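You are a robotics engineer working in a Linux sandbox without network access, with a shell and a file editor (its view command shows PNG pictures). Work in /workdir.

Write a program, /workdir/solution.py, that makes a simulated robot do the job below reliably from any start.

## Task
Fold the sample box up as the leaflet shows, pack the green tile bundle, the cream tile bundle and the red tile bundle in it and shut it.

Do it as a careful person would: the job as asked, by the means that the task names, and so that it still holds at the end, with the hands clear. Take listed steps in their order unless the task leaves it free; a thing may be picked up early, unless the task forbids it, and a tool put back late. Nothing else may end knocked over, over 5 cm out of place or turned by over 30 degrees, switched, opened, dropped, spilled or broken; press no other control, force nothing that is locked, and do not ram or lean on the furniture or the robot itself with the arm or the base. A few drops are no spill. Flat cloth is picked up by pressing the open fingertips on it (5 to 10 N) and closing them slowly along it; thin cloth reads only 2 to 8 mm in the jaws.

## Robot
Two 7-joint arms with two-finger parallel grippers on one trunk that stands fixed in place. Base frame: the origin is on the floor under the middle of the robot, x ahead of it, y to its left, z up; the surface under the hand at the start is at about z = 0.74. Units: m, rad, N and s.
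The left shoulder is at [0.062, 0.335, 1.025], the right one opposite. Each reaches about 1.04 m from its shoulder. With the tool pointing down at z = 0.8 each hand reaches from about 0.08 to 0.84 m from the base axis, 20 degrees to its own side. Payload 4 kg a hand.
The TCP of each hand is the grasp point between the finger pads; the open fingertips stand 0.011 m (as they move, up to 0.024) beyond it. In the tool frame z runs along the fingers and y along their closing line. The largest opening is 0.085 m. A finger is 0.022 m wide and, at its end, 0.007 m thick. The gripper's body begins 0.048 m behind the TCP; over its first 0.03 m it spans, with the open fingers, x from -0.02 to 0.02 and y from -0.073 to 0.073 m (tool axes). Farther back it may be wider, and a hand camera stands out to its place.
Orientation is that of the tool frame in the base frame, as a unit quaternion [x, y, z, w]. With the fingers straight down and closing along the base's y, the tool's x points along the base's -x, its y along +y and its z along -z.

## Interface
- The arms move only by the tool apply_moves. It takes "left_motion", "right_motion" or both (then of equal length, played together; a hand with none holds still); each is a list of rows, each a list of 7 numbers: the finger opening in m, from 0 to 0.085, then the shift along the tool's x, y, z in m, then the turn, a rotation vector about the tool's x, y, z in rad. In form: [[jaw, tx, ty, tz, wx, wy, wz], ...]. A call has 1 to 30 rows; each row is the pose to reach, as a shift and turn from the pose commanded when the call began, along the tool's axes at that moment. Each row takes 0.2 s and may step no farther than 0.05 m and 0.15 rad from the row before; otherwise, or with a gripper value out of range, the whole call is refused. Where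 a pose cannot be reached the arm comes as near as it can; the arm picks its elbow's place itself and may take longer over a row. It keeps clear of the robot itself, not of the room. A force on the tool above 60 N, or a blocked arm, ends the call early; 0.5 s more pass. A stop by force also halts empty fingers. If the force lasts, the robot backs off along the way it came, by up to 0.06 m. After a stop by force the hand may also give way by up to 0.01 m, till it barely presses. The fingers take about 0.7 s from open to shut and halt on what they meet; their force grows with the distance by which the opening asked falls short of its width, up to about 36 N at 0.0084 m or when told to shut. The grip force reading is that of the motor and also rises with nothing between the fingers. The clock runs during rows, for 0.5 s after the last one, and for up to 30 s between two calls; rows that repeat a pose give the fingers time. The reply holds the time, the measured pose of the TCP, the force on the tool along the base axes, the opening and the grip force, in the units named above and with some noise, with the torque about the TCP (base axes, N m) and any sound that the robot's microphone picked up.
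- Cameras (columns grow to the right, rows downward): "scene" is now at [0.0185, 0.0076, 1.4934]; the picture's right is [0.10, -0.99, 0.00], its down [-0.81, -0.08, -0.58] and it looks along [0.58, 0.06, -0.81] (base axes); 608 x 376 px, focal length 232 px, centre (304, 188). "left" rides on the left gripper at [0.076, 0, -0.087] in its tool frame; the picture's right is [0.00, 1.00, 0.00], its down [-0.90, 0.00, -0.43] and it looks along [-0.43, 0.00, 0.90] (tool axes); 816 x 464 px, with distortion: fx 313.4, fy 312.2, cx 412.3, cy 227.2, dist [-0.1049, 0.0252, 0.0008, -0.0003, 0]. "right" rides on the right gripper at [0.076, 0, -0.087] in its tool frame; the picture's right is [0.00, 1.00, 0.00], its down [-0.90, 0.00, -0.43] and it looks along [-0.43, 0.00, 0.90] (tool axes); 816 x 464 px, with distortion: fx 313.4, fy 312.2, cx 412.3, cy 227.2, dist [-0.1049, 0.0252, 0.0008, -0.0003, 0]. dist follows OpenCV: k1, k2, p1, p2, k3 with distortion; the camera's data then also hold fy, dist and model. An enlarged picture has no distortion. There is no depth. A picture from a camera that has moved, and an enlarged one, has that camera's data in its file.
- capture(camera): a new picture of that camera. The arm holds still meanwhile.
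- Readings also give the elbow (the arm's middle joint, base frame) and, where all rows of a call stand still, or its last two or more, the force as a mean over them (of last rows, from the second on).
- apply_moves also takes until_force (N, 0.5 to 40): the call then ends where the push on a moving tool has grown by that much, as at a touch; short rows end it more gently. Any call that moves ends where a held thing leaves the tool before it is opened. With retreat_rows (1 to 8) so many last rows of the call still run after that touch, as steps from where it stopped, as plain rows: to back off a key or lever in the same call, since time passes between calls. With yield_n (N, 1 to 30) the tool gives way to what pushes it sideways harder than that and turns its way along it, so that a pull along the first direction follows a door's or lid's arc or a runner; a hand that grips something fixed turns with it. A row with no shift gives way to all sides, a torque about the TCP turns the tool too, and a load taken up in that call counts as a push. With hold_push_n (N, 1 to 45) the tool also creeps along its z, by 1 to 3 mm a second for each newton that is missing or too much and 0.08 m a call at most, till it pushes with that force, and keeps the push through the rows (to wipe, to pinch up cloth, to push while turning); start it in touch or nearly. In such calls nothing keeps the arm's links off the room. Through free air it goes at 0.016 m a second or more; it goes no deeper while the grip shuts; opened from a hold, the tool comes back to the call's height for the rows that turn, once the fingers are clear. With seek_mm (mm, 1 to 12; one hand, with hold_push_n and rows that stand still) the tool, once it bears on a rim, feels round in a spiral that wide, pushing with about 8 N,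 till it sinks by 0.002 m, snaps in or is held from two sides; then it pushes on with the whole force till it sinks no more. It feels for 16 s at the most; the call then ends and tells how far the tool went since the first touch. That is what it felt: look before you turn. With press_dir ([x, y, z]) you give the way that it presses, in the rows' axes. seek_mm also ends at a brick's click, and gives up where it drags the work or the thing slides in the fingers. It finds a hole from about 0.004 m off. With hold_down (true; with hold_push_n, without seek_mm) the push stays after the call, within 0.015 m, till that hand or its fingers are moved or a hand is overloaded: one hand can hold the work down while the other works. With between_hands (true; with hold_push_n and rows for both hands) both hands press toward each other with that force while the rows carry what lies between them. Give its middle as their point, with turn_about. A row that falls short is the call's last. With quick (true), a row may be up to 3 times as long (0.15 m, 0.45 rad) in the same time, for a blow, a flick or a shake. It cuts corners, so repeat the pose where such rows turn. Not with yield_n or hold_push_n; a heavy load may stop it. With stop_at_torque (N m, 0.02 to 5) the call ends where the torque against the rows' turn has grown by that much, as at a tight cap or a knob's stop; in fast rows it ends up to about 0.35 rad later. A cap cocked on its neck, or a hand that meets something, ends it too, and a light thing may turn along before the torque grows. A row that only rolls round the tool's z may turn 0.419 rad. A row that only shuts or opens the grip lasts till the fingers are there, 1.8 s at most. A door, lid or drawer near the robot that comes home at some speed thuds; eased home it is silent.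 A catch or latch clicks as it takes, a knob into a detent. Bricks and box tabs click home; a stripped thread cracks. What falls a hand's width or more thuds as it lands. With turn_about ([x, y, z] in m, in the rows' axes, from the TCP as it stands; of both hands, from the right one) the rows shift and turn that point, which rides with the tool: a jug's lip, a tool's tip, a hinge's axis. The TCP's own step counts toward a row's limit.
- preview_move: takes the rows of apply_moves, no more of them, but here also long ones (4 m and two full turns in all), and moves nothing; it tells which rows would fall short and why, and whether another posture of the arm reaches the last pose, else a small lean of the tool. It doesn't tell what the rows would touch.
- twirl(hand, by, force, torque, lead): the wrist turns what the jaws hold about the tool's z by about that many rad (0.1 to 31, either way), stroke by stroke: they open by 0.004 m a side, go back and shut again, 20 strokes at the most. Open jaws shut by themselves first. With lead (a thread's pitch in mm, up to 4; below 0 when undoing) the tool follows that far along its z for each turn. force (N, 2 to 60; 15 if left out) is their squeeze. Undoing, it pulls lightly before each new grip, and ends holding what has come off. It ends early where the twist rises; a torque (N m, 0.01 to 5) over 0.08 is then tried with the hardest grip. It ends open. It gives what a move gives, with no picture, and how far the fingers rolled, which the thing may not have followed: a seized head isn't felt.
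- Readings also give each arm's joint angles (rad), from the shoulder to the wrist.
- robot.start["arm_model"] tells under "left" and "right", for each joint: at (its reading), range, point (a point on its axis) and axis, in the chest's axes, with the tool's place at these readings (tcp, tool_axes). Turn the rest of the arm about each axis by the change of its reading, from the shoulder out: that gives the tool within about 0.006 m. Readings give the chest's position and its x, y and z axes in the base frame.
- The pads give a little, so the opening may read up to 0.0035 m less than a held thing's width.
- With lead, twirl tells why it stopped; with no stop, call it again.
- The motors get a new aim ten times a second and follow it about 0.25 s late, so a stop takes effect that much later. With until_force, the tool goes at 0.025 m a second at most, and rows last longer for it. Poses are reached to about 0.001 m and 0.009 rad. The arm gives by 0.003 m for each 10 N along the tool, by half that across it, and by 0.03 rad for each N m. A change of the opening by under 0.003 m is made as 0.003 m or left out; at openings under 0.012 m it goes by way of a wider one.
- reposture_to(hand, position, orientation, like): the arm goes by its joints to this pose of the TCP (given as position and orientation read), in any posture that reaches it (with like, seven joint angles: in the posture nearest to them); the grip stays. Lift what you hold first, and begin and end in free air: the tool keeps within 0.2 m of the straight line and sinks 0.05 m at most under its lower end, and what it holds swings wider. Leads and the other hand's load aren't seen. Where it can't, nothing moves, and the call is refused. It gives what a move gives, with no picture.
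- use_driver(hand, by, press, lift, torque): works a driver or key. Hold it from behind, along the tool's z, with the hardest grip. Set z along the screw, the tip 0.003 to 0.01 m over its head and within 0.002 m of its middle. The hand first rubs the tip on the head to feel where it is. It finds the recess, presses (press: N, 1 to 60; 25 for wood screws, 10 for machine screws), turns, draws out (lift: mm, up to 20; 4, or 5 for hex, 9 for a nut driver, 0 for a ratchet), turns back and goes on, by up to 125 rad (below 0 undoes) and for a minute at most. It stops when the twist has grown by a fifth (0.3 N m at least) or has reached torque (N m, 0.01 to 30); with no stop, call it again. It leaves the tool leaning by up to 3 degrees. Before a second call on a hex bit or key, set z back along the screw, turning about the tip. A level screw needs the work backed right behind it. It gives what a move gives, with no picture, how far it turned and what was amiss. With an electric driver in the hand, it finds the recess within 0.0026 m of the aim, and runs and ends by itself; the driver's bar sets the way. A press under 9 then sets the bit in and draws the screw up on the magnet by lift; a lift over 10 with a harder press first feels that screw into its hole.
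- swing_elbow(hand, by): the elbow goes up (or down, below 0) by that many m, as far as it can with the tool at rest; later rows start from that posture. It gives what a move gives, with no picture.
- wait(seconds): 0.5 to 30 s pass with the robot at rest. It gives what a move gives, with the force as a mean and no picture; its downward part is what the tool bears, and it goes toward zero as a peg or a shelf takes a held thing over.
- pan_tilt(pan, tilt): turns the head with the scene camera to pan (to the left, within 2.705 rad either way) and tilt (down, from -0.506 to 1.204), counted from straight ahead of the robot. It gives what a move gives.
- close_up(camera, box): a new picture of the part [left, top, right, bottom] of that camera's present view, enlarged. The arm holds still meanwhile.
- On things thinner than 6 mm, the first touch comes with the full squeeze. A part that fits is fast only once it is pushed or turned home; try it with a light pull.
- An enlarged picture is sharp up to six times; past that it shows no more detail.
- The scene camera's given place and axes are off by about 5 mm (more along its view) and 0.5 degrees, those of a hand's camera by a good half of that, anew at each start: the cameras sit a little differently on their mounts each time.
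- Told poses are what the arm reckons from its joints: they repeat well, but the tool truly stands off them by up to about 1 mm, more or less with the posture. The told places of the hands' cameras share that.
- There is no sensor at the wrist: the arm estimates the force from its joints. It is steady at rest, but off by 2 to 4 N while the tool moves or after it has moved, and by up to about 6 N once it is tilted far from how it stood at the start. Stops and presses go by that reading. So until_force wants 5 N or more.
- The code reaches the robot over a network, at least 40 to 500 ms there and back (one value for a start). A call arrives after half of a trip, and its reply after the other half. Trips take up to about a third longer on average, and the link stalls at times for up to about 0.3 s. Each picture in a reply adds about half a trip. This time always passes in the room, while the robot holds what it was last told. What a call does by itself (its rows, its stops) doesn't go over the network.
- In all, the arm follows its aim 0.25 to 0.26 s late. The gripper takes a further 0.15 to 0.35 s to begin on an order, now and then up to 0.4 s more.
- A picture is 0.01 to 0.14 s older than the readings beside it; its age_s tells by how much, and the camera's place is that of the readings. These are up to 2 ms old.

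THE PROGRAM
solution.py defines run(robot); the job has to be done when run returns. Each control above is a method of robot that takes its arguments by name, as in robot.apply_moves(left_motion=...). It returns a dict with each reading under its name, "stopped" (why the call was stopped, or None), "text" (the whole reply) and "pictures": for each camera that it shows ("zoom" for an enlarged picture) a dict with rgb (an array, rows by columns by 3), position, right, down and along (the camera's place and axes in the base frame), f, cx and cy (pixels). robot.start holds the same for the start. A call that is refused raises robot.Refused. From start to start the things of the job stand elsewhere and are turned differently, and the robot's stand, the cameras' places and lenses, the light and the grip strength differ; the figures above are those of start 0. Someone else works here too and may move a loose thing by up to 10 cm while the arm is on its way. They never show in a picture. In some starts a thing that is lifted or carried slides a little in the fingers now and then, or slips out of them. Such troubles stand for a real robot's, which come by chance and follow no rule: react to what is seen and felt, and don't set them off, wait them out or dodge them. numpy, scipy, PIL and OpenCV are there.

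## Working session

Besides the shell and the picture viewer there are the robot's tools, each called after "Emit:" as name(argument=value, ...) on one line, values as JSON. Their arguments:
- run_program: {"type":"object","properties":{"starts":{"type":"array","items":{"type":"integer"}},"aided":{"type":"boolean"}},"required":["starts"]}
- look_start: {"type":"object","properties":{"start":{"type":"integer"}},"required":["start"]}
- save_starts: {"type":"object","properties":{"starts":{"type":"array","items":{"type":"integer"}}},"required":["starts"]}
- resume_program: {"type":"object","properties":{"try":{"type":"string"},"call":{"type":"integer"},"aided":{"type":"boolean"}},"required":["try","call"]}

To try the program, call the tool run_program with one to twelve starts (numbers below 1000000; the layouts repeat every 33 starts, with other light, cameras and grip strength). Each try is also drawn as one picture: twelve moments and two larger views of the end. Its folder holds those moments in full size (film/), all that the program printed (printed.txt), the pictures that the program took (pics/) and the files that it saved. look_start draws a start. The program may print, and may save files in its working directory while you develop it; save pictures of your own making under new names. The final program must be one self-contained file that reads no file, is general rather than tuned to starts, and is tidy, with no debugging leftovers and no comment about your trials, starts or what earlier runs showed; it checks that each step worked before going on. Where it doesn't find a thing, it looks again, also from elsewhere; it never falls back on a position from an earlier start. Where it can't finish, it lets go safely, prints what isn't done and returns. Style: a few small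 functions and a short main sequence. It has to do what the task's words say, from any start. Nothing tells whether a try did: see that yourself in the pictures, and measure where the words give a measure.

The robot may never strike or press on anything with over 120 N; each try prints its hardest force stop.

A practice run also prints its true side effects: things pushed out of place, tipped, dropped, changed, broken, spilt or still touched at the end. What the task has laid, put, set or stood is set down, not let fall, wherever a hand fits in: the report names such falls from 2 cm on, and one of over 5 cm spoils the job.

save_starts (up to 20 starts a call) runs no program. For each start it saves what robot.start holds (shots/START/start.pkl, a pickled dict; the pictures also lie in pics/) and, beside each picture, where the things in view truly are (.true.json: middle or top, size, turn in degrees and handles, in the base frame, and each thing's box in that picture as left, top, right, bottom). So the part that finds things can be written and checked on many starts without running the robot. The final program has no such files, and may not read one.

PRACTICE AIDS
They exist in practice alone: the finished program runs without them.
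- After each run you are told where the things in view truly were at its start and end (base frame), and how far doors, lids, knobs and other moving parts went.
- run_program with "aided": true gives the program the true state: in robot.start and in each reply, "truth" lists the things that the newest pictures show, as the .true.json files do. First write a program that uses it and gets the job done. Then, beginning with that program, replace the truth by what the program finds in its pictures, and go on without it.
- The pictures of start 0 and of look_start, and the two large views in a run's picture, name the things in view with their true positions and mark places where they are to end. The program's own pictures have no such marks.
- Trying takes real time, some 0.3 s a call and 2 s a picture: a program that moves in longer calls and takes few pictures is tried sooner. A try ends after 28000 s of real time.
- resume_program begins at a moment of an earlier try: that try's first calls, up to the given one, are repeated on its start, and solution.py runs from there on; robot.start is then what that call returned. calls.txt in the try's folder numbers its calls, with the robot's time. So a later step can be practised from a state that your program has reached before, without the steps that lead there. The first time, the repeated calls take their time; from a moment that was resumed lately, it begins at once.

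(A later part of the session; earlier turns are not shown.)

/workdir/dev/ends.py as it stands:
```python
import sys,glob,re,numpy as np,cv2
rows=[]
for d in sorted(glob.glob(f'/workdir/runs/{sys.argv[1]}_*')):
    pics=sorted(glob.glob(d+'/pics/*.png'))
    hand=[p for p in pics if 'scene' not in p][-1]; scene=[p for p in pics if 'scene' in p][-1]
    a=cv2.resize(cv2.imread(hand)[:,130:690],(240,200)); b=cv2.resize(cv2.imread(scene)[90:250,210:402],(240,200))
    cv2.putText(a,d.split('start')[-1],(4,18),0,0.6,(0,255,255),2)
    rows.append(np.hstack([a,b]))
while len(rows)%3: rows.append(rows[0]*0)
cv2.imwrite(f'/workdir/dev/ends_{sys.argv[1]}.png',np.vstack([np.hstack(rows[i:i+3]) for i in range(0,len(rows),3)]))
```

Emit:
run_program(starts=[157,190,151,136,139,147,149,152,160,163,165])

```text
start 157: the program ran to its end; ended at 697 s after 280 calls; force stops 0; side effects: none; picture: runs/073_start157/film.png
truly, at the start (base frame, m): sample box middle [0.61, 0.013, 0.741], turned -160.0 degrees; green tile bundle middle [0.67, 0.279, 0.749], turned -53.0 degrees; sample box inside top [0.611, 0.012, 0.743], turned -160.0 degrees; cream tile bundle middle [0.554, 0.417, 0.749], turned -36.0 degrees; red tile bundle middle [0.503, -0.413, 0.749], turned 114.0 degrees; sample box inner wall middle [0.552, 0.173, 0.741], turned to -0.0 degrees (shut 90.0, open 0.0); sample box wall top middle [0.562, 0.146, 0.741], turned to -0.0 degrees (shut 90.0, open 0.0); sample box front wall middle [0.571, 0.119, 0.741], turned to -0.0 degrees (shut 90.0, open 0.0); sample box right front ear middle [0.471, 0.082, 0.741], turned to -0.0 degrees (shut 90.0, open 0.0); sample box right back ear middle [0.548, -0.128, 0.741], turned to 0.0 degrees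 (shut 90.0, open 0.0); sample box right side middle [0.509, -0.024, 0.741], turned to -0.0 degrees (shut 90.0, open 0.0); sample box left front ear middle [0.672, 0.156, 0.741], turned to -0.0 degrees (shut 90.0, open 0.0); sample box right lid wing middle [0.595, -0.229, 0.741], turned to 0.0 degrees (shut 90.0, open 0.0); sample box back wall middle [0.649, -0.092, 0.741], turned to -0.0 degrees (shut 90.0, open 0.0); sample box left side middle [0.711, 0.05, 0.741], turned to -0.0 degrees (shut 90.0, open 0.0); sample box lid middle [0.685, -0.193, 0.741], turned to 0.0 degrees (shut 90.0, open 0.0)
truly, at the end (base frame, m): sample box middle [0.469, 0.071, 0.741], turned -180.0 degrees; green tile bundle middle [0.501, 0.093, 0.752], turned -90.0 degrees; sample box inside top [0.469, 0.069, 0.743], turned -180.0 degrees; cream tile bundle middle [0.441, 0.093, 0.752], turned 0.0 degrees
truly, parts that move: sample box inner wall turns from 90 (shut) to 0 (open) degrees: -0 at the start, -0 to 108 on the way, 91 at the end; sample box wall top turns from 90 (shut) to 0 (open) degrees: -0 at the start, -0 to 98.3 on the way, 88.2 at the end; sample box front wall turns from 90 (shut) to 0 (open) degrees: -0 at the start, -0 to 90.6 on the way, 89.4 at the end; sample box right front ear turns from 90 (shut) to 0 (open) degrees: -0 at the start, -34.8 to 143.4 on the way, 89.6 at the end; sample box right back ear turns from 90 (shut) to 0 (open) degrees: 0 at the start, -34.8 to 144.8 on the way, 89.4 at the end; sample box right side turns from 90 (shut) to 0 (open) degrees: -0 at the start, -0 to 148.4 on the way, 89.6 at the end; sample box left front ear turns from 90 (shut) to 0 (open) degrees: -0 at the start, -27.9 to 147 on the way, 89.6 at the end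; sample box right lid wing turns from 90 (shut) to 0 (open) degrees: 0 at the start, 0 to 162.5 on the way, 94.8 at the end
The box is folded, packed and shut.

start 190: the program ran to its end; ended at 772 s after 307 calls; force stops 0; side effects: none; picture: runs/073_start190/film.png
truly, at the start (base frame, m): sample box middle [0.61, 0.013, 0.741], turned -160.0 degrees; green tile bundle middle [0.67, 0.279, 0.749], turned -53.0 degrees; sample box inside top [0.611, 0.012, 0.743], turned -160.0 degrees; cream tile bundle middle [0.554, 0.417, 0.749], turned -36.0 degrees; red tile bundle middle [0.503, -0.413, 0.749], turned 114.0 degrees; sample box right back ear middle [0.548, -0.128, 0.741], turned to 0.0 degrees (shut 90.0, open 0.0); sample box right lid wing middle [0.595, -0.229, 0.741], turned to 0.0 degrees (shut 90.0, open 0.0); sample box inner wall middle [0.552, 0.173, 0.741], turned to -0.0 degrees (shut 90.0, open 0.0); sample box wall top middle [0.562, 0.146, 0.741], turned to -0.0 degrees (shut 90.0, open 0.0); sample box lid middle [0.685, -0.193, 0.741], turned to 0.0 degrees (shut 90.0, open 0.0); sample box right side middle [0.509, -0.024, 0.741], turned to -0.0 degrees (shut 90.0, open 0.0); sample box front wall middle [0.571, 0.119, 0.741], turned to -0.0 degrees (shut 90.0, open 0.0); sample box back wall middle [0.649, -0.092, 0.741], turned to -0.0 degrees (shut 90.0, open 0.0); sample box left front ear middle [0.672, 0.156, 0.741], turned to -0.0 degrees (shut 90.0, open 0.0); sample box right front ear middle [0.471, 0.082, 0.741], turned to -0.0 degrees (shut 90.0, open 0.0); sample box lid flap middle [0.72, -0.289, 0.741], turned to 0.0 degrees (shut 90.0, open 0.0)
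truly, at the end (base frame, m): sample box middle [0.473, 0.071, 0.741], turned 180.0 degrees; green tile bundle middle [0.501, 0.094, 0.752], turned -89.0 degrees; sample box inside top [0.473, 0.07, 0.743], turned 180.0 degrees; cream tile bundle middle [0.441, 0.094, 0.752], turned -90.0 degrees
truly, parts that move: sample box right back ear turns from 90 (shut) to 0 (open) degrees: 0 at the start, -33.6 to 147.5 on the way, 89.5 at the end; sample box right lid wing turns from 90 (shut) to 0 (open) degrees: 0 at the start, 0 to 162.2 on the way, 94.7 at the end; sample box inner wall turns from 90 (shut) to 0 (open) degrees: -0 at the start, -0 to 108.2 on the way, 88.6 at the end; sample box wall top turns from 90 (shut) to 0 (open) degrees: -0 at the start, -0 to 98.1 on the way, 90.6 at the end; sample box lid turns from 90 (shut) to 0 (open) degrees: 0 at the start, -2.5 to 94.5 on the way, 94.5 at the end; sample box right side turns from 90 (shut) to 0 (open) degrees: -0 at the start, -0.5 to 148.1 on the way, 89.7 at the end; sample box front wall turns from 90 (shut) to 0 (open) degrees: -0 at the start, -0 to 90.6 on the way, 89.4 at the end; sample box back wall turns from 90 (shut) to 0 (open) degrees: -0 at the start, -1.7 to 90.5 on the way, 87.7 at the end
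The box is folded, packed and shut.

start 151: the program ran to its end; ended at 731 s after 268 calls; force stops 0; side effects: none; picture: runs/073_start151/film.png
truly, at the start (base frame, m): sample box middle [0.52, -0.004, 0.741], turned 169.0 degrees; green tile bundle middle [0.467, 0.259, 0.749], turned -129.0 degrees; sample box inside top [0.52, -0.005, 0.743], turned 169.0 degrees; cream tile bundle middle [0.558, 0.342, 0.749], turned 95.0 degrees; red tile bundle middle [0.404, -0.498, 0.749], turned 159.0 degrees; sample box lid middle [0.477, -0.219, 0.741], turned to 0.0 degrees (shut 90.0, open 0.0); sample box back wall middle [0.498, -0.114, 0.741], turned to -0.0 degrees (shut 90.0, open 0.0); sample box left lid wing middle [0.571, -0.241, 0.741], turned to 0.0 degrees (shut 90.0, open 0.0); sample box inner wall middle [0.554, 0.163, 0.741], turned to -0.0 degrees (shut 90.0, open 0.0); sample box left back ear middle [0.603, -0.135, 0.741], turned to 0.0 degrees (shut 90.0, open 0.0); sample box right front ear middle [0.438, 0.128, 0.741], turned to -0.0 degrees (shut 90.0, open 0.0); sample box wall top middle [0.548, 0.135, 0.741], turned to -0.0 degrees (shut 90.0, open 0.0); sample box right lid wing middle [0.381, -0.203, 0.741], turned to 0.0 degrees (shut 90.0, open 0.0); sample box front wall middle [0.543, 0.106, 0.741], turned to -0.0 degrees (shut 90.0, open 0.0); sample box right back ear middle [0.393, -0.092, 0.741], turned to 0.0 degrees (shut 90.0, open 0.0); sample box lid flap middle [0.456, -0.319, 0.741], turned to 0.0 degrees (shut 90.0, open 0.0)
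truly, at the end (base frame, m): sample box middle [0.423, 0.071, 0.741], turned -180.0 degrees; green tile bundle middle [0.454, 0.092, 0.752], turned -90.0 degrees; sample box inside top [0.423, 0.069, 0.743], turned -180.0 degrees; cream tile bundle middle [0.395, 0.091, 0.752], turned 90.0 degrees
truly, parts that move: sample box lid turns from 90 (shut) to 0 (open) degrees: 0 at the start, -2.2 to 94.2 on the way, 94.2 at the end; sample box back wall turns from 90 (shut) to 0 (open) degrees: -0 at the start, -1.8 to 90.5 on the way, 87.7 at the end; sample box left lid wing turns from 90 (shut) to 0 (open) degrees: 0 at the start, 0 to 158.8 on the way, 94.4 at the end; sample box inner wall turns from 90 (shut) to 0 (open) degrees: -0 at the start, -0 to 108.2 on the way, 90.4 at the end; sample box left back ear turns from 90 (shut) to 0 (open) degrees: 0 at the start, -35.3 to 144.2 on the way, 89.5 at the end; sample box right front ear turns from 90 (shut) to 0 (open) degrees: -0 at the start, -37 to 145 on the way, 89.6 at the end; sample box wall top turns from 90 (shut) to 0 (open) degrees: -0 at the start, -0 to 98.1 on the way, 88.8 at the end; sample box right lid wing turns from 90 (shut) to 0 (open) degrees: 0 at the start, -0.2 to 161.4 on the way, 96 at the end
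The box is folded, packed and shut.

start 136: the program ran to its end; ended at 697 s after 282 calls; force stops 0; side effects: none; picture: runs/073_start136/film.png
truly, at the start (base frame, m): sample box middle [0.542, 0.135, 0.741], turned 170.0 degrees; green tile bundle middle [0.569, 0.418, 0.749], turned 132.0 degrees; sample box inside top [0.541, 0.133, 0.743], turned 170.0 degrees; cream tile bundle middle [0.633, 0.523, 0.749], turned 109.0 degrees; red tile bundle middle [0.621, -0.32, 0.749], turned -107.0 degrees; sample box inner wall middle [0.571, 0.302, 0.741], turned to -0.0 degrees (shut 90.0, open 0.0); sample box right lid wing middle [0.407, -0.067, 0.741], turned to 0.0 degrees (shut 90.0, open 0.0); sample box wall top middle [0.566, 0.274, 0.741], turned to -0.0 degrees (shut 90.0, open 0.0); sample box right back ear middle [0.417, 0.044, 0.741], turned to 0.0 degrees (shut 90.0, open 0.0); sample box right front ear middle [0.456, 0.265, 0.741], turned to -0.0 degrees (shut 90.0, open 0.0); sample box lid middle [0.503, -0.081, 0.741], turned to 0.0 degrees (shut 90.0, open 0.0); sample box front wall middle [0.561, 0.246, 0.741], turned to -0.0 degrees (shut 90.0, open 0.0); sample box back wall middle [0.522, 0.025, 0.741], turned to -0.0 degrees (shut 90.0, open 0.0); sample box lid flap middle [0.485, -0.182, 0.741], turned to 0.0 degrees (shut 90.0, open 0.0); sample box right side middle [0.436, 0.154, 0.741], turned to -0.0 degrees (shut 90.0, open 0.0); sample box left front ear middle [0.667, 0.227, 0.741], turned to -0.0 degrees (shut 90.0, open 0.0)
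truly, at the end (base frame, m): sample box middle [0.477, 0.071, 0.741], turned -180.0 degrees; green tile bundle middle [0.504, 0.093, 0.752], turned 90.0 degrees; sample box inside top [0.477, 0.069, 0.743], turned -180.0 degrees; cream tile bundle middle [0.444, 0.093, 0.752], turned 90.0 degrees
truly, parts that move: sample box inner wall turns from 90 (shut) to 0 (open) degrees: -0 at the start, -0 to 107.5 on the way, 89 at the end; sample box right lid wing turns from 90 (shut) to 0 (open) degrees: 0 at the start, -0.1 to 158 on the way, 94 at the end; sample box wall top turns from 90 (shut) to 0 (open) degrees: -0 at the start, -0 to 97.6 on the way, 90.2 at the end; sample box right back ear turns from 90 (shut) to 0 (open) degrees: 0 at the start, -29.3 to 146 on the way, 89.5 at the end; sample box right front ear turns from 90 (shut) to 0 (open) degrees: -0 at the start, -29.4 to 150.5 on the way, 89.6 at the end; sample box lid turns from 90 (shut) to 0 (open) degrees: 0 at the start, -2 to 94.2 on the way, 94.2 at the end; sample box front wall turns from 90 (shut) to 0 (open) degrees: -0 at the start, -0 to 90.5 on the way, 89.4 at the end; sample box back wall turns from 90 (shut) to 0 (open) degrees: -0 at the start, -1.8 to 90.5 on the way, 87.9 at the end
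The box is folded, packed and shut.

start 139: the program ran to its end; ended at 681 s after 268 calls; force stops 0; side effects: none; picture: runs/073_start139/film.png
truly, at the start (base frame, m): sample box middle [0.57, 0.118, 0.741], turned 177.0 degrees; green tile bundle middle [0.436, 0.445, 0.749], turned -169.0 degrees; sample box inside top [0.57, 0.116, 0.743], turned 177.0 degrees; cream tile bundle middle [0.699, 0.339, 0.749], turned 15.0 degrees; red tile bundle middle [0.713, -0.296, 0.749], turned 161.0 degrees; sample box inner wall middle [0.579, 0.287, 0.741], turned to -0.0 degrees (shut 90.0, open 0.0); sample box wall top middle [0.578, 0.259, 0.741], turned to -0.0 degrees (shut 90.0, open 0.0); sample box right front ear middle [0.469, 0.236, 0.741], turned to -0.0 degrees (shut 90.0, open 0.0); sample box front wall middle [0.576, 0.23, 0.741], turned to -0.0 degrees (shut 90.0, open 0.0); sample box right lid wing middle [0.461, -0.099, 0.741], turned to 0.0 degrees (shut 90.0, open 0.0); sample box left front ear middle [0.683, 0.224, 0.741], turned to -0.0 degrees (shut 90.0, open 0.0); sample box right back ear middle [0.457, 0.012, 0.741], turned to 0.0 degrees (shut 90.0, open 0.0); sample box lid middle [0.558, -0.101, 0.741], turned to 0.0 degrees (shut 90.0, open 0.0); sample box right side middle [0.463, 0.124, 0.741], turned to -0.0 degrees (shut 90.0, open 0.0); sample box back wall middle [0.564, 0.006, 0.741], turned to -0.0 degrees (shut 90.0, open 0.0); sample box lid flap middle [0.552, -0.204, 0.741], turned to 0.0 degrees (shut 90.0, open 0.0)
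truly, at the end (base frame, m): sample box middle [0.474, 0.07, 0.741], turned -180.0 degrees; green tile bundle middle [0.503, 0.091, 0.752], turned -180.0 degrees; sample box inside top [0.474, 0.069, 0.743], turned -180.0 degrees; cream tile bundle middle [0.443, 0.091, 0.752], turned 0.0 degrees
truly, parts that move: sample box inner wall turns from 90 (shut) to 0 (open) degrees: -0 at the start, -0 to 108.5 on the way, 89.7 at the end; sample box wall top turns from 90 (shut) to 0 (open) degrees: -0 at the start, -0 to 98.3 on the way, 89.6 at the end; sample box right front ear turns from 90 (shut) to 0 (open) degrees: -0 at the start, -43.7 to 142.2 on the way, 89.6 at the end; sample box front wall turns from 90 (shut) to 0 (open) degrees: -0 at the start, -0 to 90.6 on the way, 89.4 at the end; sample box right lid wing turns from 90 (shut) to 0 (open) degrees: 0 at the start, -0.1 to 163.4 on the way, 94.9 at the end; sample box left front ear turns from 90 (shut) to 0 (open) degrees: -0 at the start, -27.9 to 146.7 on the way, 89.6 at the end; sample box right back ear turns from 90 (shut) to 0 (open) degrees: 0 at the start, -43.7 to 145.7 on the way, 89.5 at the end; sample box lid turns from 90 (shut) to 0 (open) degrees: 0 at the start, -1.7 to 94.6 on the way, 94.6 at the end
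The box is folded, packed and shut.

start 147: the program ran to its end; ended at 777 s after 264 calls; force stops 0; side effects: none; picture: runs/073_start147/film.png
truly, at the start (base frame, m): sample box middle [0.543, -0.088, 0.741], turned 150.0 degrees; green tile bundle middle [0.507, 0.207, 0.749], turned -96.0 degrees; sample box inside top [0.542, -0.09, 0.743], turned 150.0 degrees; cream tile bundle middle [0.588, 0.288, 0.749], turned -66.0 degrees; red tile bundle middle [0.598, -0.533, 0.749], turned 40.0 degrees; sample box lid middle [0.433, -0.278, 0.741], turned to 0.0 degrees (shut 90.0, open 0.0); sample box right front ear middle [0.507, 0.063, 0.741], turned to -0.0 degrees (shut 90.0, open 0.0); sample box left lid wing middle [0.515, -0.33, 0.741], turned to 0.0 degrees (shut 90.0, open 0.0); sample box back wall middle [0.487, -0.186, 0.741], turned to -0.0 degrees (shut 90.0, open 0.0); sample box lid flap middle [0.382, -0.367, 0.741], turned to 0.0 degrees (shut 90.0, open 0.0); sample box left back ear middle [0.58, -0.239, 0.741], turned to 0.0 degrees (shut 90.0, open 0.0); sample box right lid wing middle [0.348, -0.233, 0.741], turned to 0.0 degrees (shut 90.0, open 0.0); sample box right side middle [0.45, -0.035, 0.741], turned to -0.0 degrees (shut 90.0, open 0.0); sample box right back ear middle [0.394, -0.132, 0.741], turned to 0.0 degrees (shut 90.0, open 0.0); sample box wall top middle [0.614, 0.034, 0.741], turned to -0.0 degrees (shut 90.0, open 0.0); sample box front wall middle [0.599, 0.009, 0.741], turned to -0.0 degrees (shut 90.0, open 0.0)
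truly, at the end (base frame, m): sample box middle [0.418, 0.07, 0.741], turned -180.0 degrees; green tile bundle middle [0.448, 0.092, 0.752], turned -90.0 degrees; sample box inside top [0.418, 0.069, 0.743], turned -180.0 degrees; cream tile bundle middle [0.387, 0.091, 0.752], turned -90.0 degrees
truly, parts that move: sample box lid turns from 90 (shut) to 0 (open) degrees: 0 at the start, -2.1 to 93.9 on the way, 93.9 at the end; sample box right front ear turns from 90 (shut) to 0 (open) degrees: -0 at the start, -38.6 to 147.6 on the way, 89.6 at the end; sample box left lid wing turns from 90 (shut) to 0 (open) degrees: 0 at the start, 0 to 158 on the way, 93.9 at the end; sample box back wall turns from 90 (shut) to 0 (open) degrees: -0 at the start, -1.8 to 90.5 on the way, 87.6 at the end; sample box lid flap turns from 90 (shut) to 0 (open) degrees: 0 at the start, -0.1 to 100 on the way, 85.8 at the end; sample box left back ear turns from 90 (shut) to 0 (open) degrees: 0 at the start, -34.9 to 145.8 on the way, 89.5 at the end; sample box right lid wing turns from 90 (shut) to 0 (open) degrees: 0 at the start, -0.1 to 162.8 on the way, 96.8 at the end; sample box right side turns from 90 (shut) to 0 (open) degrees: -0 at the start, -0 to 149.2 on the way, 89.6 at the end
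The box is folded, packed and shut.

start 149: the program ran to its end; ended at 663 s after 278 calls; force stops 0; side effects: none; picture: runs/073_start149/film.png
truly, at the start (base frame, m): sample box middle [0.54, 0.127, 0.741], turned -173.0 degrees; green tile bundle middle [0.548, 0.365, 0.749], turned -149.0 degrees; sample box inside top [0.54, 0.125, 0.743], turned -173.0 degrees; cream tile bundle middle [0.645, 0.355, 0.749], turned 58.0 degrees; red tile bundle middle [0.424, -0.441, 0.749], turned -126.0 degrees; sample box right back ear middle [0.448, 0.003, 0.741], turned to 0.0 degrees (shut 90.0, open 0.0); sample box right lid wing middle [0.472, -0.106, 0.741], turned to 0.0 degrees (shut 90.0, open 0.0); sample box inner wall middle [0.518, 0.295, 0.741], turned to -0.0 degrees (shut 90.0, open 0.0); sample box wall top middle [0.522, 0.267, 0.741], turned to -0.0 degrees (shut 90.0, open 0.0); sample box front wall middle [0.526, 0.238, 0.741], turned to -0.0 degrees (shut 90.0, open 0.0); sample box right side middle [0.433, 0.113, 0.741], turned to -0.0 degrees (shut 90.0, open 0.0); sample box left front ear middle [0.632, 0.252, 0.741], turned to -0.0 degrees (shut 90.0, open 0.0); sample box back wall middle [0.554, 0.016, 0.741], turned to -0.0 degrees (shut 90.0, open 0.0); sample box lid middle [0.567, -0.091, 0.741], turned to 0.0 degrees (shut 90.0, open 0.0); sample box right front ear middle [0.419, 0.225, 0.741], turned to -0.0 degrees (shut 90.0, open 0.0); sample box lid flap middle [0.58, -0.192, 0.741], turned to 0.0 degrees (shut 90.0, open 0.0)
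truly, at the end (base frame, m): sample box middle [0.422, 0.071, 0.741], turned -180.0 degrees; green tile bundle middle [0.455, 0.093, 0.752], turned 180.0 degrees; sample box inside top [0.422, 0.069, 0.743], turned -180.0 degrees; cream tile bundle middle [0.393, 0.092, 0.752], turned 90.0 degrees
truly, parts that move: sample box right back ear turns from 90 (shut) to 0 (open) degrees: 0 at the start, -35 to 146.1 on the way, 89.4 at the end; sample box right lid wing turns from 90 (shut) to 0 (open) degrees: 0 at the start, 0 to 159.3 on the way, 95.2 at the end; sample box inner wall turns from 90 (shut) to 0 (open) degrees: -0 at the start, -0 to 107.6 on the way, 96.2 at the end; sample box wall top turns from 90 (shut) to 0 (open) degrees: -0 at the start, -0.1 to 98.1 on the way, 83 at the end; sample box front wall turns from 90 (shut) to 0 (open) degrees: -0 at the start, -0 to 90.5 on the way, 89.5 at the end; sample box right side turns from 90 (shut) to 0 (open) degrees: -0 at the start, -0.1 to 148.4 on the way, 89.8 at the end; sample box left front ear turns from 90 (shut) to 0 (open) degrees: -0 at the start, -28 to 139.9 on the way, 89.6 at the end; sample box back wall turns from 90 (shut) to 0 (open) degrees: -0 at the start, -0 to 90.5 on the way, 87.5 at the end
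The box is folded, packed and shut.

start 152: the program ran to its end; ended at 766 s after 293 calls; force stops 0; side effects: none; picture: runs/073_start152/film.png
truly, at the start (base frame, m): sample box middle [0.596, -0.074, 0.741], turned 146.0 degrees; green tile bundle middle [0.669, 0.221, 0.749], turned 24.0 degrees; sample box inside top [0.595, -0.076, 0.743], turned 146.0 degrees; cream tile bundle middle [0.52, 0.178, 0.749], turned 11.0 degrees; red tile bundle middle [0.663, -0.466, 0.749], turned -61.0 degrees; sample box back wall middle [0.534, -0.168, 0.741], turned to -0.0 degrees (shut 90.0, open 0.0); sample box lid middle [0.474, -0.257, 0.741], turned to -0.0 degrees (shut 90.0, open 0.0); sample box right lid wing middle [0.392, -0.206, 0.741], turned to 0.0 degrees (shut 90.0, open 0.0); sample box right back ear middle [0.445, -0.108, 0.741], turned to 0.0 degrees (shut 90.0, open 0.0); sample box left lid wing middle [0.553, -0.313, 0.741], turned to 0.0 degrees (shut 90.0, open 0.0); sample box left back ear middle [0.623, -0.226, 0.741], turned to 0.0 degrees (shut 90.0, open 0.0); sample box lid flap middle [0.418, -0.342, 0.741], turned to 0.0 degrees (shut 90.0, open 0.0); sample box right side middle [0.507, -0.015, 0.741], turned to 0.0 degrees (shut 90.0, open 0.0); sample box left side middle [0.685, -0.134, 0.741], turned to -0.0 degrees (shut 90.0, open 0.0); sample box right front ear middle [0.569, 0.079, 0.741], turned to -0.0 degrees (shut 90.0, open 0.0); sample box front wall middle [0.658, 0.019, 0.741], turned to -0.0 degrees (shut 90.0, open 0.0)
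truly, at the end (base frame, m): sample box middle [0.521, 0.071, 0.741], turned -180.0 degrees; green tile bundle middle [0.552, 0.093, 0.752], turned 1.0 degrees; sample box inside top [0.521, 0.07, 0.743], turned -180.0 degrees; cream tile bundle middle [0.493, 0.093, 0.752], turned 1.0 degrees
truly, parts that move: sample box back wall turns from 90 (shut) to 0 (open) degrees: -0 at the start, -1.8 to 90.5 on the way, 87.7 at the end; sample box lid turns from 90 (shut) to 0 (open) degrees: -0 at the start, -1.9 to 94.4 on the way, 94.4 at the end; sample box right lid wing turns from 90 (shut) to 0 (open) degrees: 0 at the start, 0 to 160.1 on the way, 94.7 at the end; sample box right back ear turns from 90 (shut) to 0 (open) degrees: 0 at the start, -27.9 to 145.8 on the way, 89.5 at the end; sample box left lid wing turns from 90 (shut) to 0 (open) degrees: 0 at the start, 0 to 157.9 on the way, 93.8 at the end; sample box left back ear turns from 90 (shut) to 0 (open) degrees: 0 at the start, -27.9 to 144.6 on the way, 89.5 at the end; sample box lid flap turns from 90 (shut) to 0 (open) degrees: 0 at the start, 0 to 100 on the way, 85.3 at the end; sample box right side turns from 90 (shut) to 0 (open) degrees: 0 at the start, 0 to 146.8 on the way, 89.8 at the end
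The box is folded, packed and shut.

start 160: the program ran to its end; ended at 640 s after 263 calls; force stops 0; side effects: none; picture: runs/073_start160/film.png
truly, at the start (base frame, m): sample box middle [0.536, -0.075, 0.741], turned -26.0 degrees; green tile bundle middle [0.453, 0.371, 0.749], turned 170.0 degrees; sample box inside top [0.537, -0.074, 0.743], turned -26.0 degrees; cream tile bundle middle [0.605, 0.429, 0.749], turned -114.0 degrees; red tile bundle middle [0.451, -0.377, 0.749], turned -44.0 degrees; sample box front wall middle [0.487, -0.176, 0.741], turned to -0.0 degrees (shut 90.0, open 0.0); sample box wall top middle [0.475, -0.202, 0.741], turned to -0.0 degrees (shut 90.0, open 0.0); sample box inner wall middle [0.462, -0.228, 0.741], turned to -0.0 degrees (shut 90.0, open 0.0); sample box right front ear middle [0.583, -0.223, 0.741], turned to -0.0 degrees (shut 90.0, open 0.0); sample box left front ear middle [0.391, -0.13, 0.741], turned to -0.0 degrees (shut 90.0, open 0.0); sample box right side middle [0.633, -0.122, 0.741], turned to -0.0 degrees (shut 90.0, open 0.0); sample box left side middle [0.44, -0.028, 0.741], turned to -0.0 degrees (shut 90.0, open 0.0); sample box back wall middle [0.586, 0.026, 0.741], turned to -0.0 degrees (shut 90.0, open 0.0); sample box right back ear middle [0.682, -0.022, 0.741], turned to 0.0 degrees (shut 90.0, open 0.0); sample box left lid wing middle [0.547, 0.167, 0.741], turned to 0.0 degrees (shut 90.0, open 0.0); sample box left back ear middle [0.489, 0.072, 0.741], turned to 0.0 degrees (shut 90.0, open 0.0)
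truly, at the end (base frame, m): sample box middle [0.42, -0.071, 0.741], turned 0.0 degrees; green tile bundle middle [0.451, -0.094, 0.752], turned 180.0 degrees; sample box inside top [0.42, -0.07, 0.743], turned 0.0 degrees; cream tile bundle middle [0.391, -0.094, 0.752], turned -90.0 degrees
truly, parts that move: sample box front wall turns from 90 (shut) to 0 (open) degrees: -0 at the start, -0 to 90.5 on the way, 89.4 at the end; sample box wall top turns from 90 (shut) to 0 (open) degrees: -0 at the start, -0.1 to 98.3 on the way, 90.1 at the end; sample box inner wall turns from 90 (shut) to 0 (open) degrees: -0 at the start, -0 to 108.7 on the way, 89.1 at the end; sample box right front ear turns from 90 (shut) to 0 (open) degrees: -0 at the start, -38.5 to 145.5 on the way, 89.6 at the end; sample box left front ear turns from 90 (shut) to 0 (open) degrees: -0 at the start, -29 to 148.2 on the way, 89.6 at the end; sample box right side turns from 90 (shut) to 0 (open) degrees: -0 at the start, -0 to 149.2 on the way, 89.9 at the end; sample box left side turns from 90 (shut) to 0 (open) degrees: -0 at the start, -0.3 to 147 on the way, 89.9 at the end; sample box back wall turns from 90 (shut) to 0 (open) degrees: -0 at the start, -0 to 90.5 on the way, 87.6 at the end
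The box is folded, packed and shut.

start 163: the program ran to its end; ended at 680 s after 267 calls; force stops 0; side effects: none; picture: runs/073_start163/film.png
truly, at the start (base frame, m): sample box middle [0.683, 0.217, 0.741], turned 166.0 degrees; green tile bundle middle [0.722, 0.506, 0.749], turned 153.0 degrees; sample box inside top [0.682, 0.216, 0.743], turned 166.0 degrees; cream tile bundle middle [0.819, 0.421, 0.749], turned 20.0 degrees; red tile bundle middle [0.915, -0.238, 0.749], turned 180.0 degrees; sample box right front ear middle [0.606, 0.352, 0.741], turned to -0.0 degrees (shut 90.0, open 0.0); sample box right lid wing middle [0.535, 0.024, 0.741], turned to 0.0 degrees (shut 90.0, open 0.0); sample box lid flap middle [0.605, -0.095, 0.741], turned to 0.0 degrees (shut 90.0, open 0.0); sample box right side middle [0.579, 0.243, 0.741], turned to -0.0 degrees (shut 90.0, open 0.0); sample box lid middle [0.63, 0.004, 0.741], turned to 0.0 degrees (shut 90.0, open 0.0); sample box inner wall middle [0.724, 0.382, 0.741], turned to -0.0 degrees (shut 90.0, open 0.0); sample box wall top middle [0.717, 0.354, 0.741], turned to -0.0 degrees (shut 90.0, open 0.0); sample box front wall middle [0.71, 0.326, 0.741], turned to -0.0 degrees (shut 90.0, open 0.0); sample box right back ear middle [0.552, 0.134, 0.741], turned to 0.0 degrees (shut 90.0, open 0.0); sample box back wall middle [0.656, 0.108, 0.741], turned to -0.0 degrees (shut 90.0, open 0.0); sample box left lid wing middle [0.723, -0.022, 0.741], turned to 0.0 degrees (shut 90.0, open 0.0)
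truly, at the end (base frame, m): sample box middle [0.63, 0.071, 0.741], turned -180.0 degrees; green tile bundle middle [0.66, 0.093, 0.752], turned 180.0 degrees; sample box inside top [0.63, 0.07, 0.743], turned -180.0 degrees; cream tile bundle middle [0.602, 0.092, 0.752], turned 0.0 degrees
truly, parts that move: sample box right front ear turns from 90 (shut) to 0 (open) degrees: -0 at the start, -26.2 to 144.7 on the way, 89.6 at the end; sample box right lid wing turns from 90 (shut) to 0 (open) degrees: 0 at the start, 0 to 159.5 on the way, 94.7 at the end; sample box lid flap turns from 90 (shut) to 0 (open) degrees: 0 at the start, 0 to 99.8 on the way, 85.6 at the end; sample box right side turns from 90 (shut) to 0 (open) degrees: -0 at the start, -0.1 to 145.6 on the way, 89.6 at the end; sample box lid turns from 90 (shut) to 0 (open) degrees: 0 at the start, -1.7 to 94.2 on the way, 94.2 at the end; sample box inner wall turns from 90 (shut) to 0 (open) degrees: -0 at the start, -0 to 108.2 on the way, 93.8 at the end; sample box wall top turns from 90 (shut) to 0 (open) degrees: -0 at the start, -0 to 98.2 on the way, 85.4 at the end; sample box front wall turns from 90 (shut) to 0 (open) degrees: -0 at the start, -0 to 90.6 on the way, 89.5 at the end
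The box is folded, packed and shut.

start 165: the program ran to its end; ended at 622 s after 235 calls; force stops 0; side effects: none; picture: runs/073_start165/film.png
truly, at the start (base frame, m): sample box middle [0.551, 0.044, 0.741], turned 148.0 degrees; green tile bundle middle [0.548, 0.461, 0.749], turned -99.0 degrees; sample box inside top [0.55, 0.042, 0.743], turned 148.0 degrees; cream tile bundle middle [0.664, 0.295, 0.749], turned 109.0 degrees; red tile bundle middle [0.703, -0.346, 0.749], turned -168.0 degrees; sample box right front ear middle [0.519, 0.196, 0.741], turned to -0.0 degrees (shut 90.0, open 0.0); sample box inner wall middle [0.64, 0.188, 0.741], turned to 0.0 degrees (shut 90.0, open 0.0); sample box wall top middle [0.625, 0.164, 0.741], turned to -0.0 degrees (shut 90.0, open 0.0); sample box lid middle [0.436, -0.143, 0.741], turned to 0.0 degrees (shut 90.0, open 0.0); sample box back wall middle [0.492, -0.052, 0.741], turned to -0.0 degrees (shut 90.0, open 0.0); sample box front wall middle [0.61, 0.139, 0.741], turned to -0.0 degrees (shut 90.0, open 0.0); sample box right lid wing middle [0.352, -0.095, 0.741], turned to 0.0 degrees (shut 90.0, open 0.0); sample box right back ear middle [0.401, 0.005, 0.741], turned to 0.0 degrees (shut 90.0, open 0.0); sample box left lid wing middle [0.516, -0.197, 0.741], turned to 0.0 degrees (shut 90.0, open 0.0); sample box left back ear middle [0.583, -0.108, 0.741], turned to 0.0 degrees (shut 90.0, open 0.0); sample box lid flap middle [0.382, -0.23, 0.741], turned to 0.0 degrees (shut 90.0, open 0.0)
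truly, at the end (base frame, m): sample box middle [0.42, 0.071, 0.741], turned -180.0 degrees; green tile bundle middle [0.446, 0.092, 0.752], turned -90.0 degrees; sample box inside top [0.42, 0.069, 0.743], turned -180.0 degrees; cream tile bundle middle [0.387, 0.092, 0.752], turned 90.0 degrees
truly, parts that move: sample box right front ear turns from 90 (shut) to 0 (open) degrees: -0 at the start, -32 to 148.3 on the way, 89.6 at the end; sample box inner wall turns from 90 (shut) to 0 (open) degrees: 0 at the start, 0 to 108 on the way, 86.5 at the end; sample box wall top turns from 90 (shut) to 0 (open) degrees: -0 at the start, -0 to 98.2 on the way, 92.7 at the end; sample box lid turns from 90 (shut) to 0 (open) degrees: 0 at the start, -2.2 to 94.6 on the way, 94.6 at the end; sample box back wall turns from 90 (shut) to 0 (open) degrees: -0 at the start, -0 to 90.5 on the way, 87.7 at the end; sample box front wall turns from 90 (shut) to 0 (open) degrees: -0 at the start, -0 to 90.5 on the way, 89.5 at the end; sample box right lid wing turns from 90 (shut) to 0 (open) degrees: 0 at the start, -0.1 to 161.4 on the way, 96.3 at the end; sample box right back ear turns from 90 (shut) to 0 (open) degrees: 0 at the start, -32 to 144.1 on the way, 89.5 at the end
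The box is folded, packed and shut.
```

```bash
cd /workdir && cmp solution.py final_073.py && echo same && python dev/ends.py 073 && ls dev/ends_073.png && ls runs | tail -12
```

```text
same
dev/ends_073.png
072_start124
073_start136
073_start139
073_start147
073_start149
073_start151
073_start152
073_start157
073_start160
073_start163
073_start165
073_start190
```

View /workdir/dev/ends_073.png

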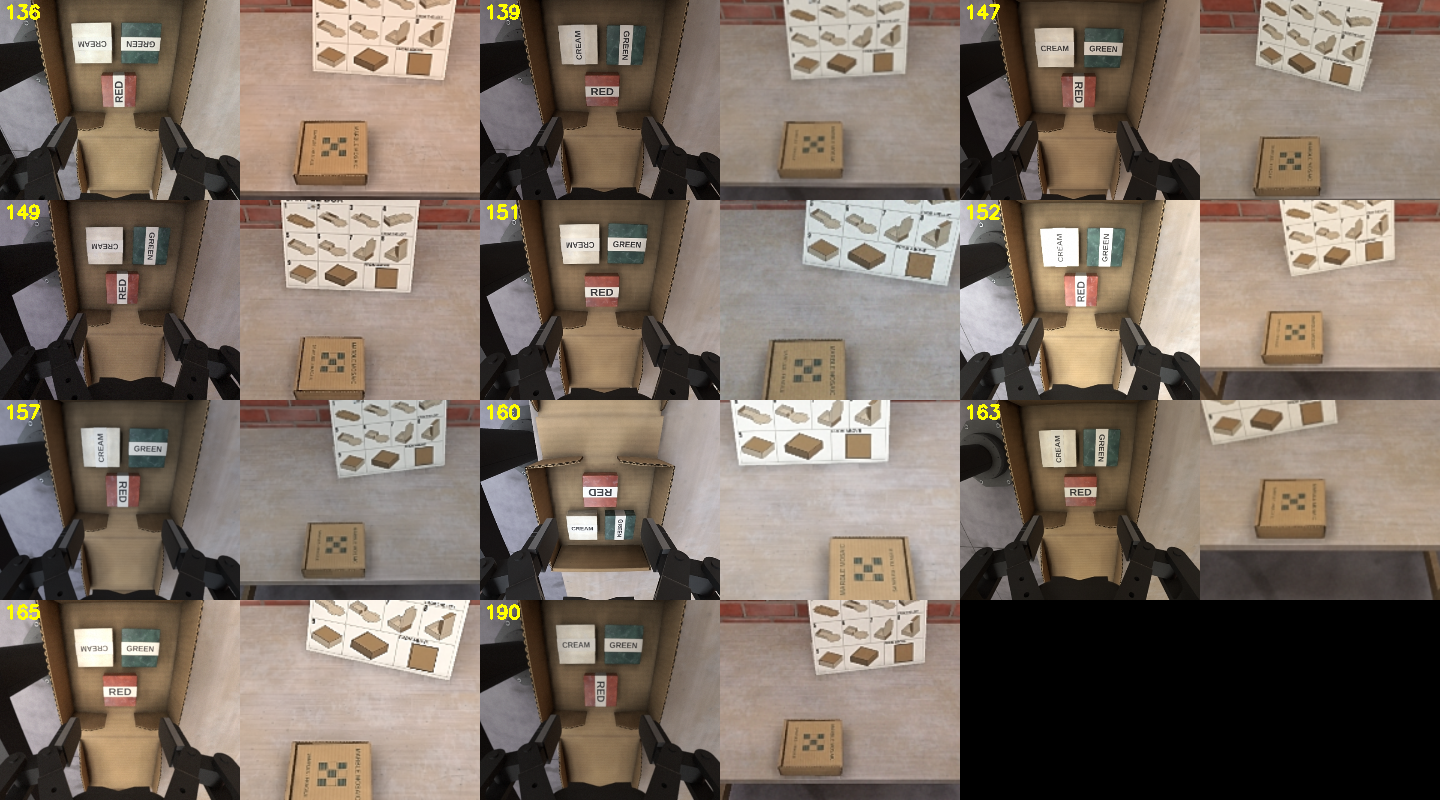

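```bash
cd /workdir && cat dev/ends.py; ls runs/073_start149 runs/073_start149/film; cat runs/073_start149/printed.txt
```

```text
import sys,glob,re,numpy as np,cv2
rows=[]
for d in sorted(glob.glob(f'/workdir/runs/{sys.argv[1]}_*')):
    pics=sorted(glob.glob(d+'/pics/*.png'))
    hand=[p for p in pics if 'scene' not in p][-1]; scene=[p for p in pics if 'scene' in p][-1]
    a=cv2.resize(cv2.imread(hand)[:,130:690],(240,200)); b=cv2.resize(cv2.imread(scene)[90:250,210:402],(240,200))
    cv2.putText(a,d.split('start')[-1],(4,18),0,0.6,(0,255,255),2)
    rows.append(np.hstack([a,b]))
while len(rows)%3: rows.append(rows[0]*0)
cv2.imwrite(f'/workdir/dev/ends_{sys.argv[1]}.png',np.vstack([np.hstack(rows[i:i+3]) for i in range(0,len(rows),3)]))
runs/073_start149:
calls.txt
film
film.png
pics
printed.txt
solution.py

runs/073_start149/film:
00_0s.png
01_19s.png
02_54s.png
03_78s.png
04_101s.png
05_160s.png
06_216s.png
07_306s.png
08_393s.png
09_488s.png
10_644s.png
11_663s.png
The box is folded, packed and shut.
```

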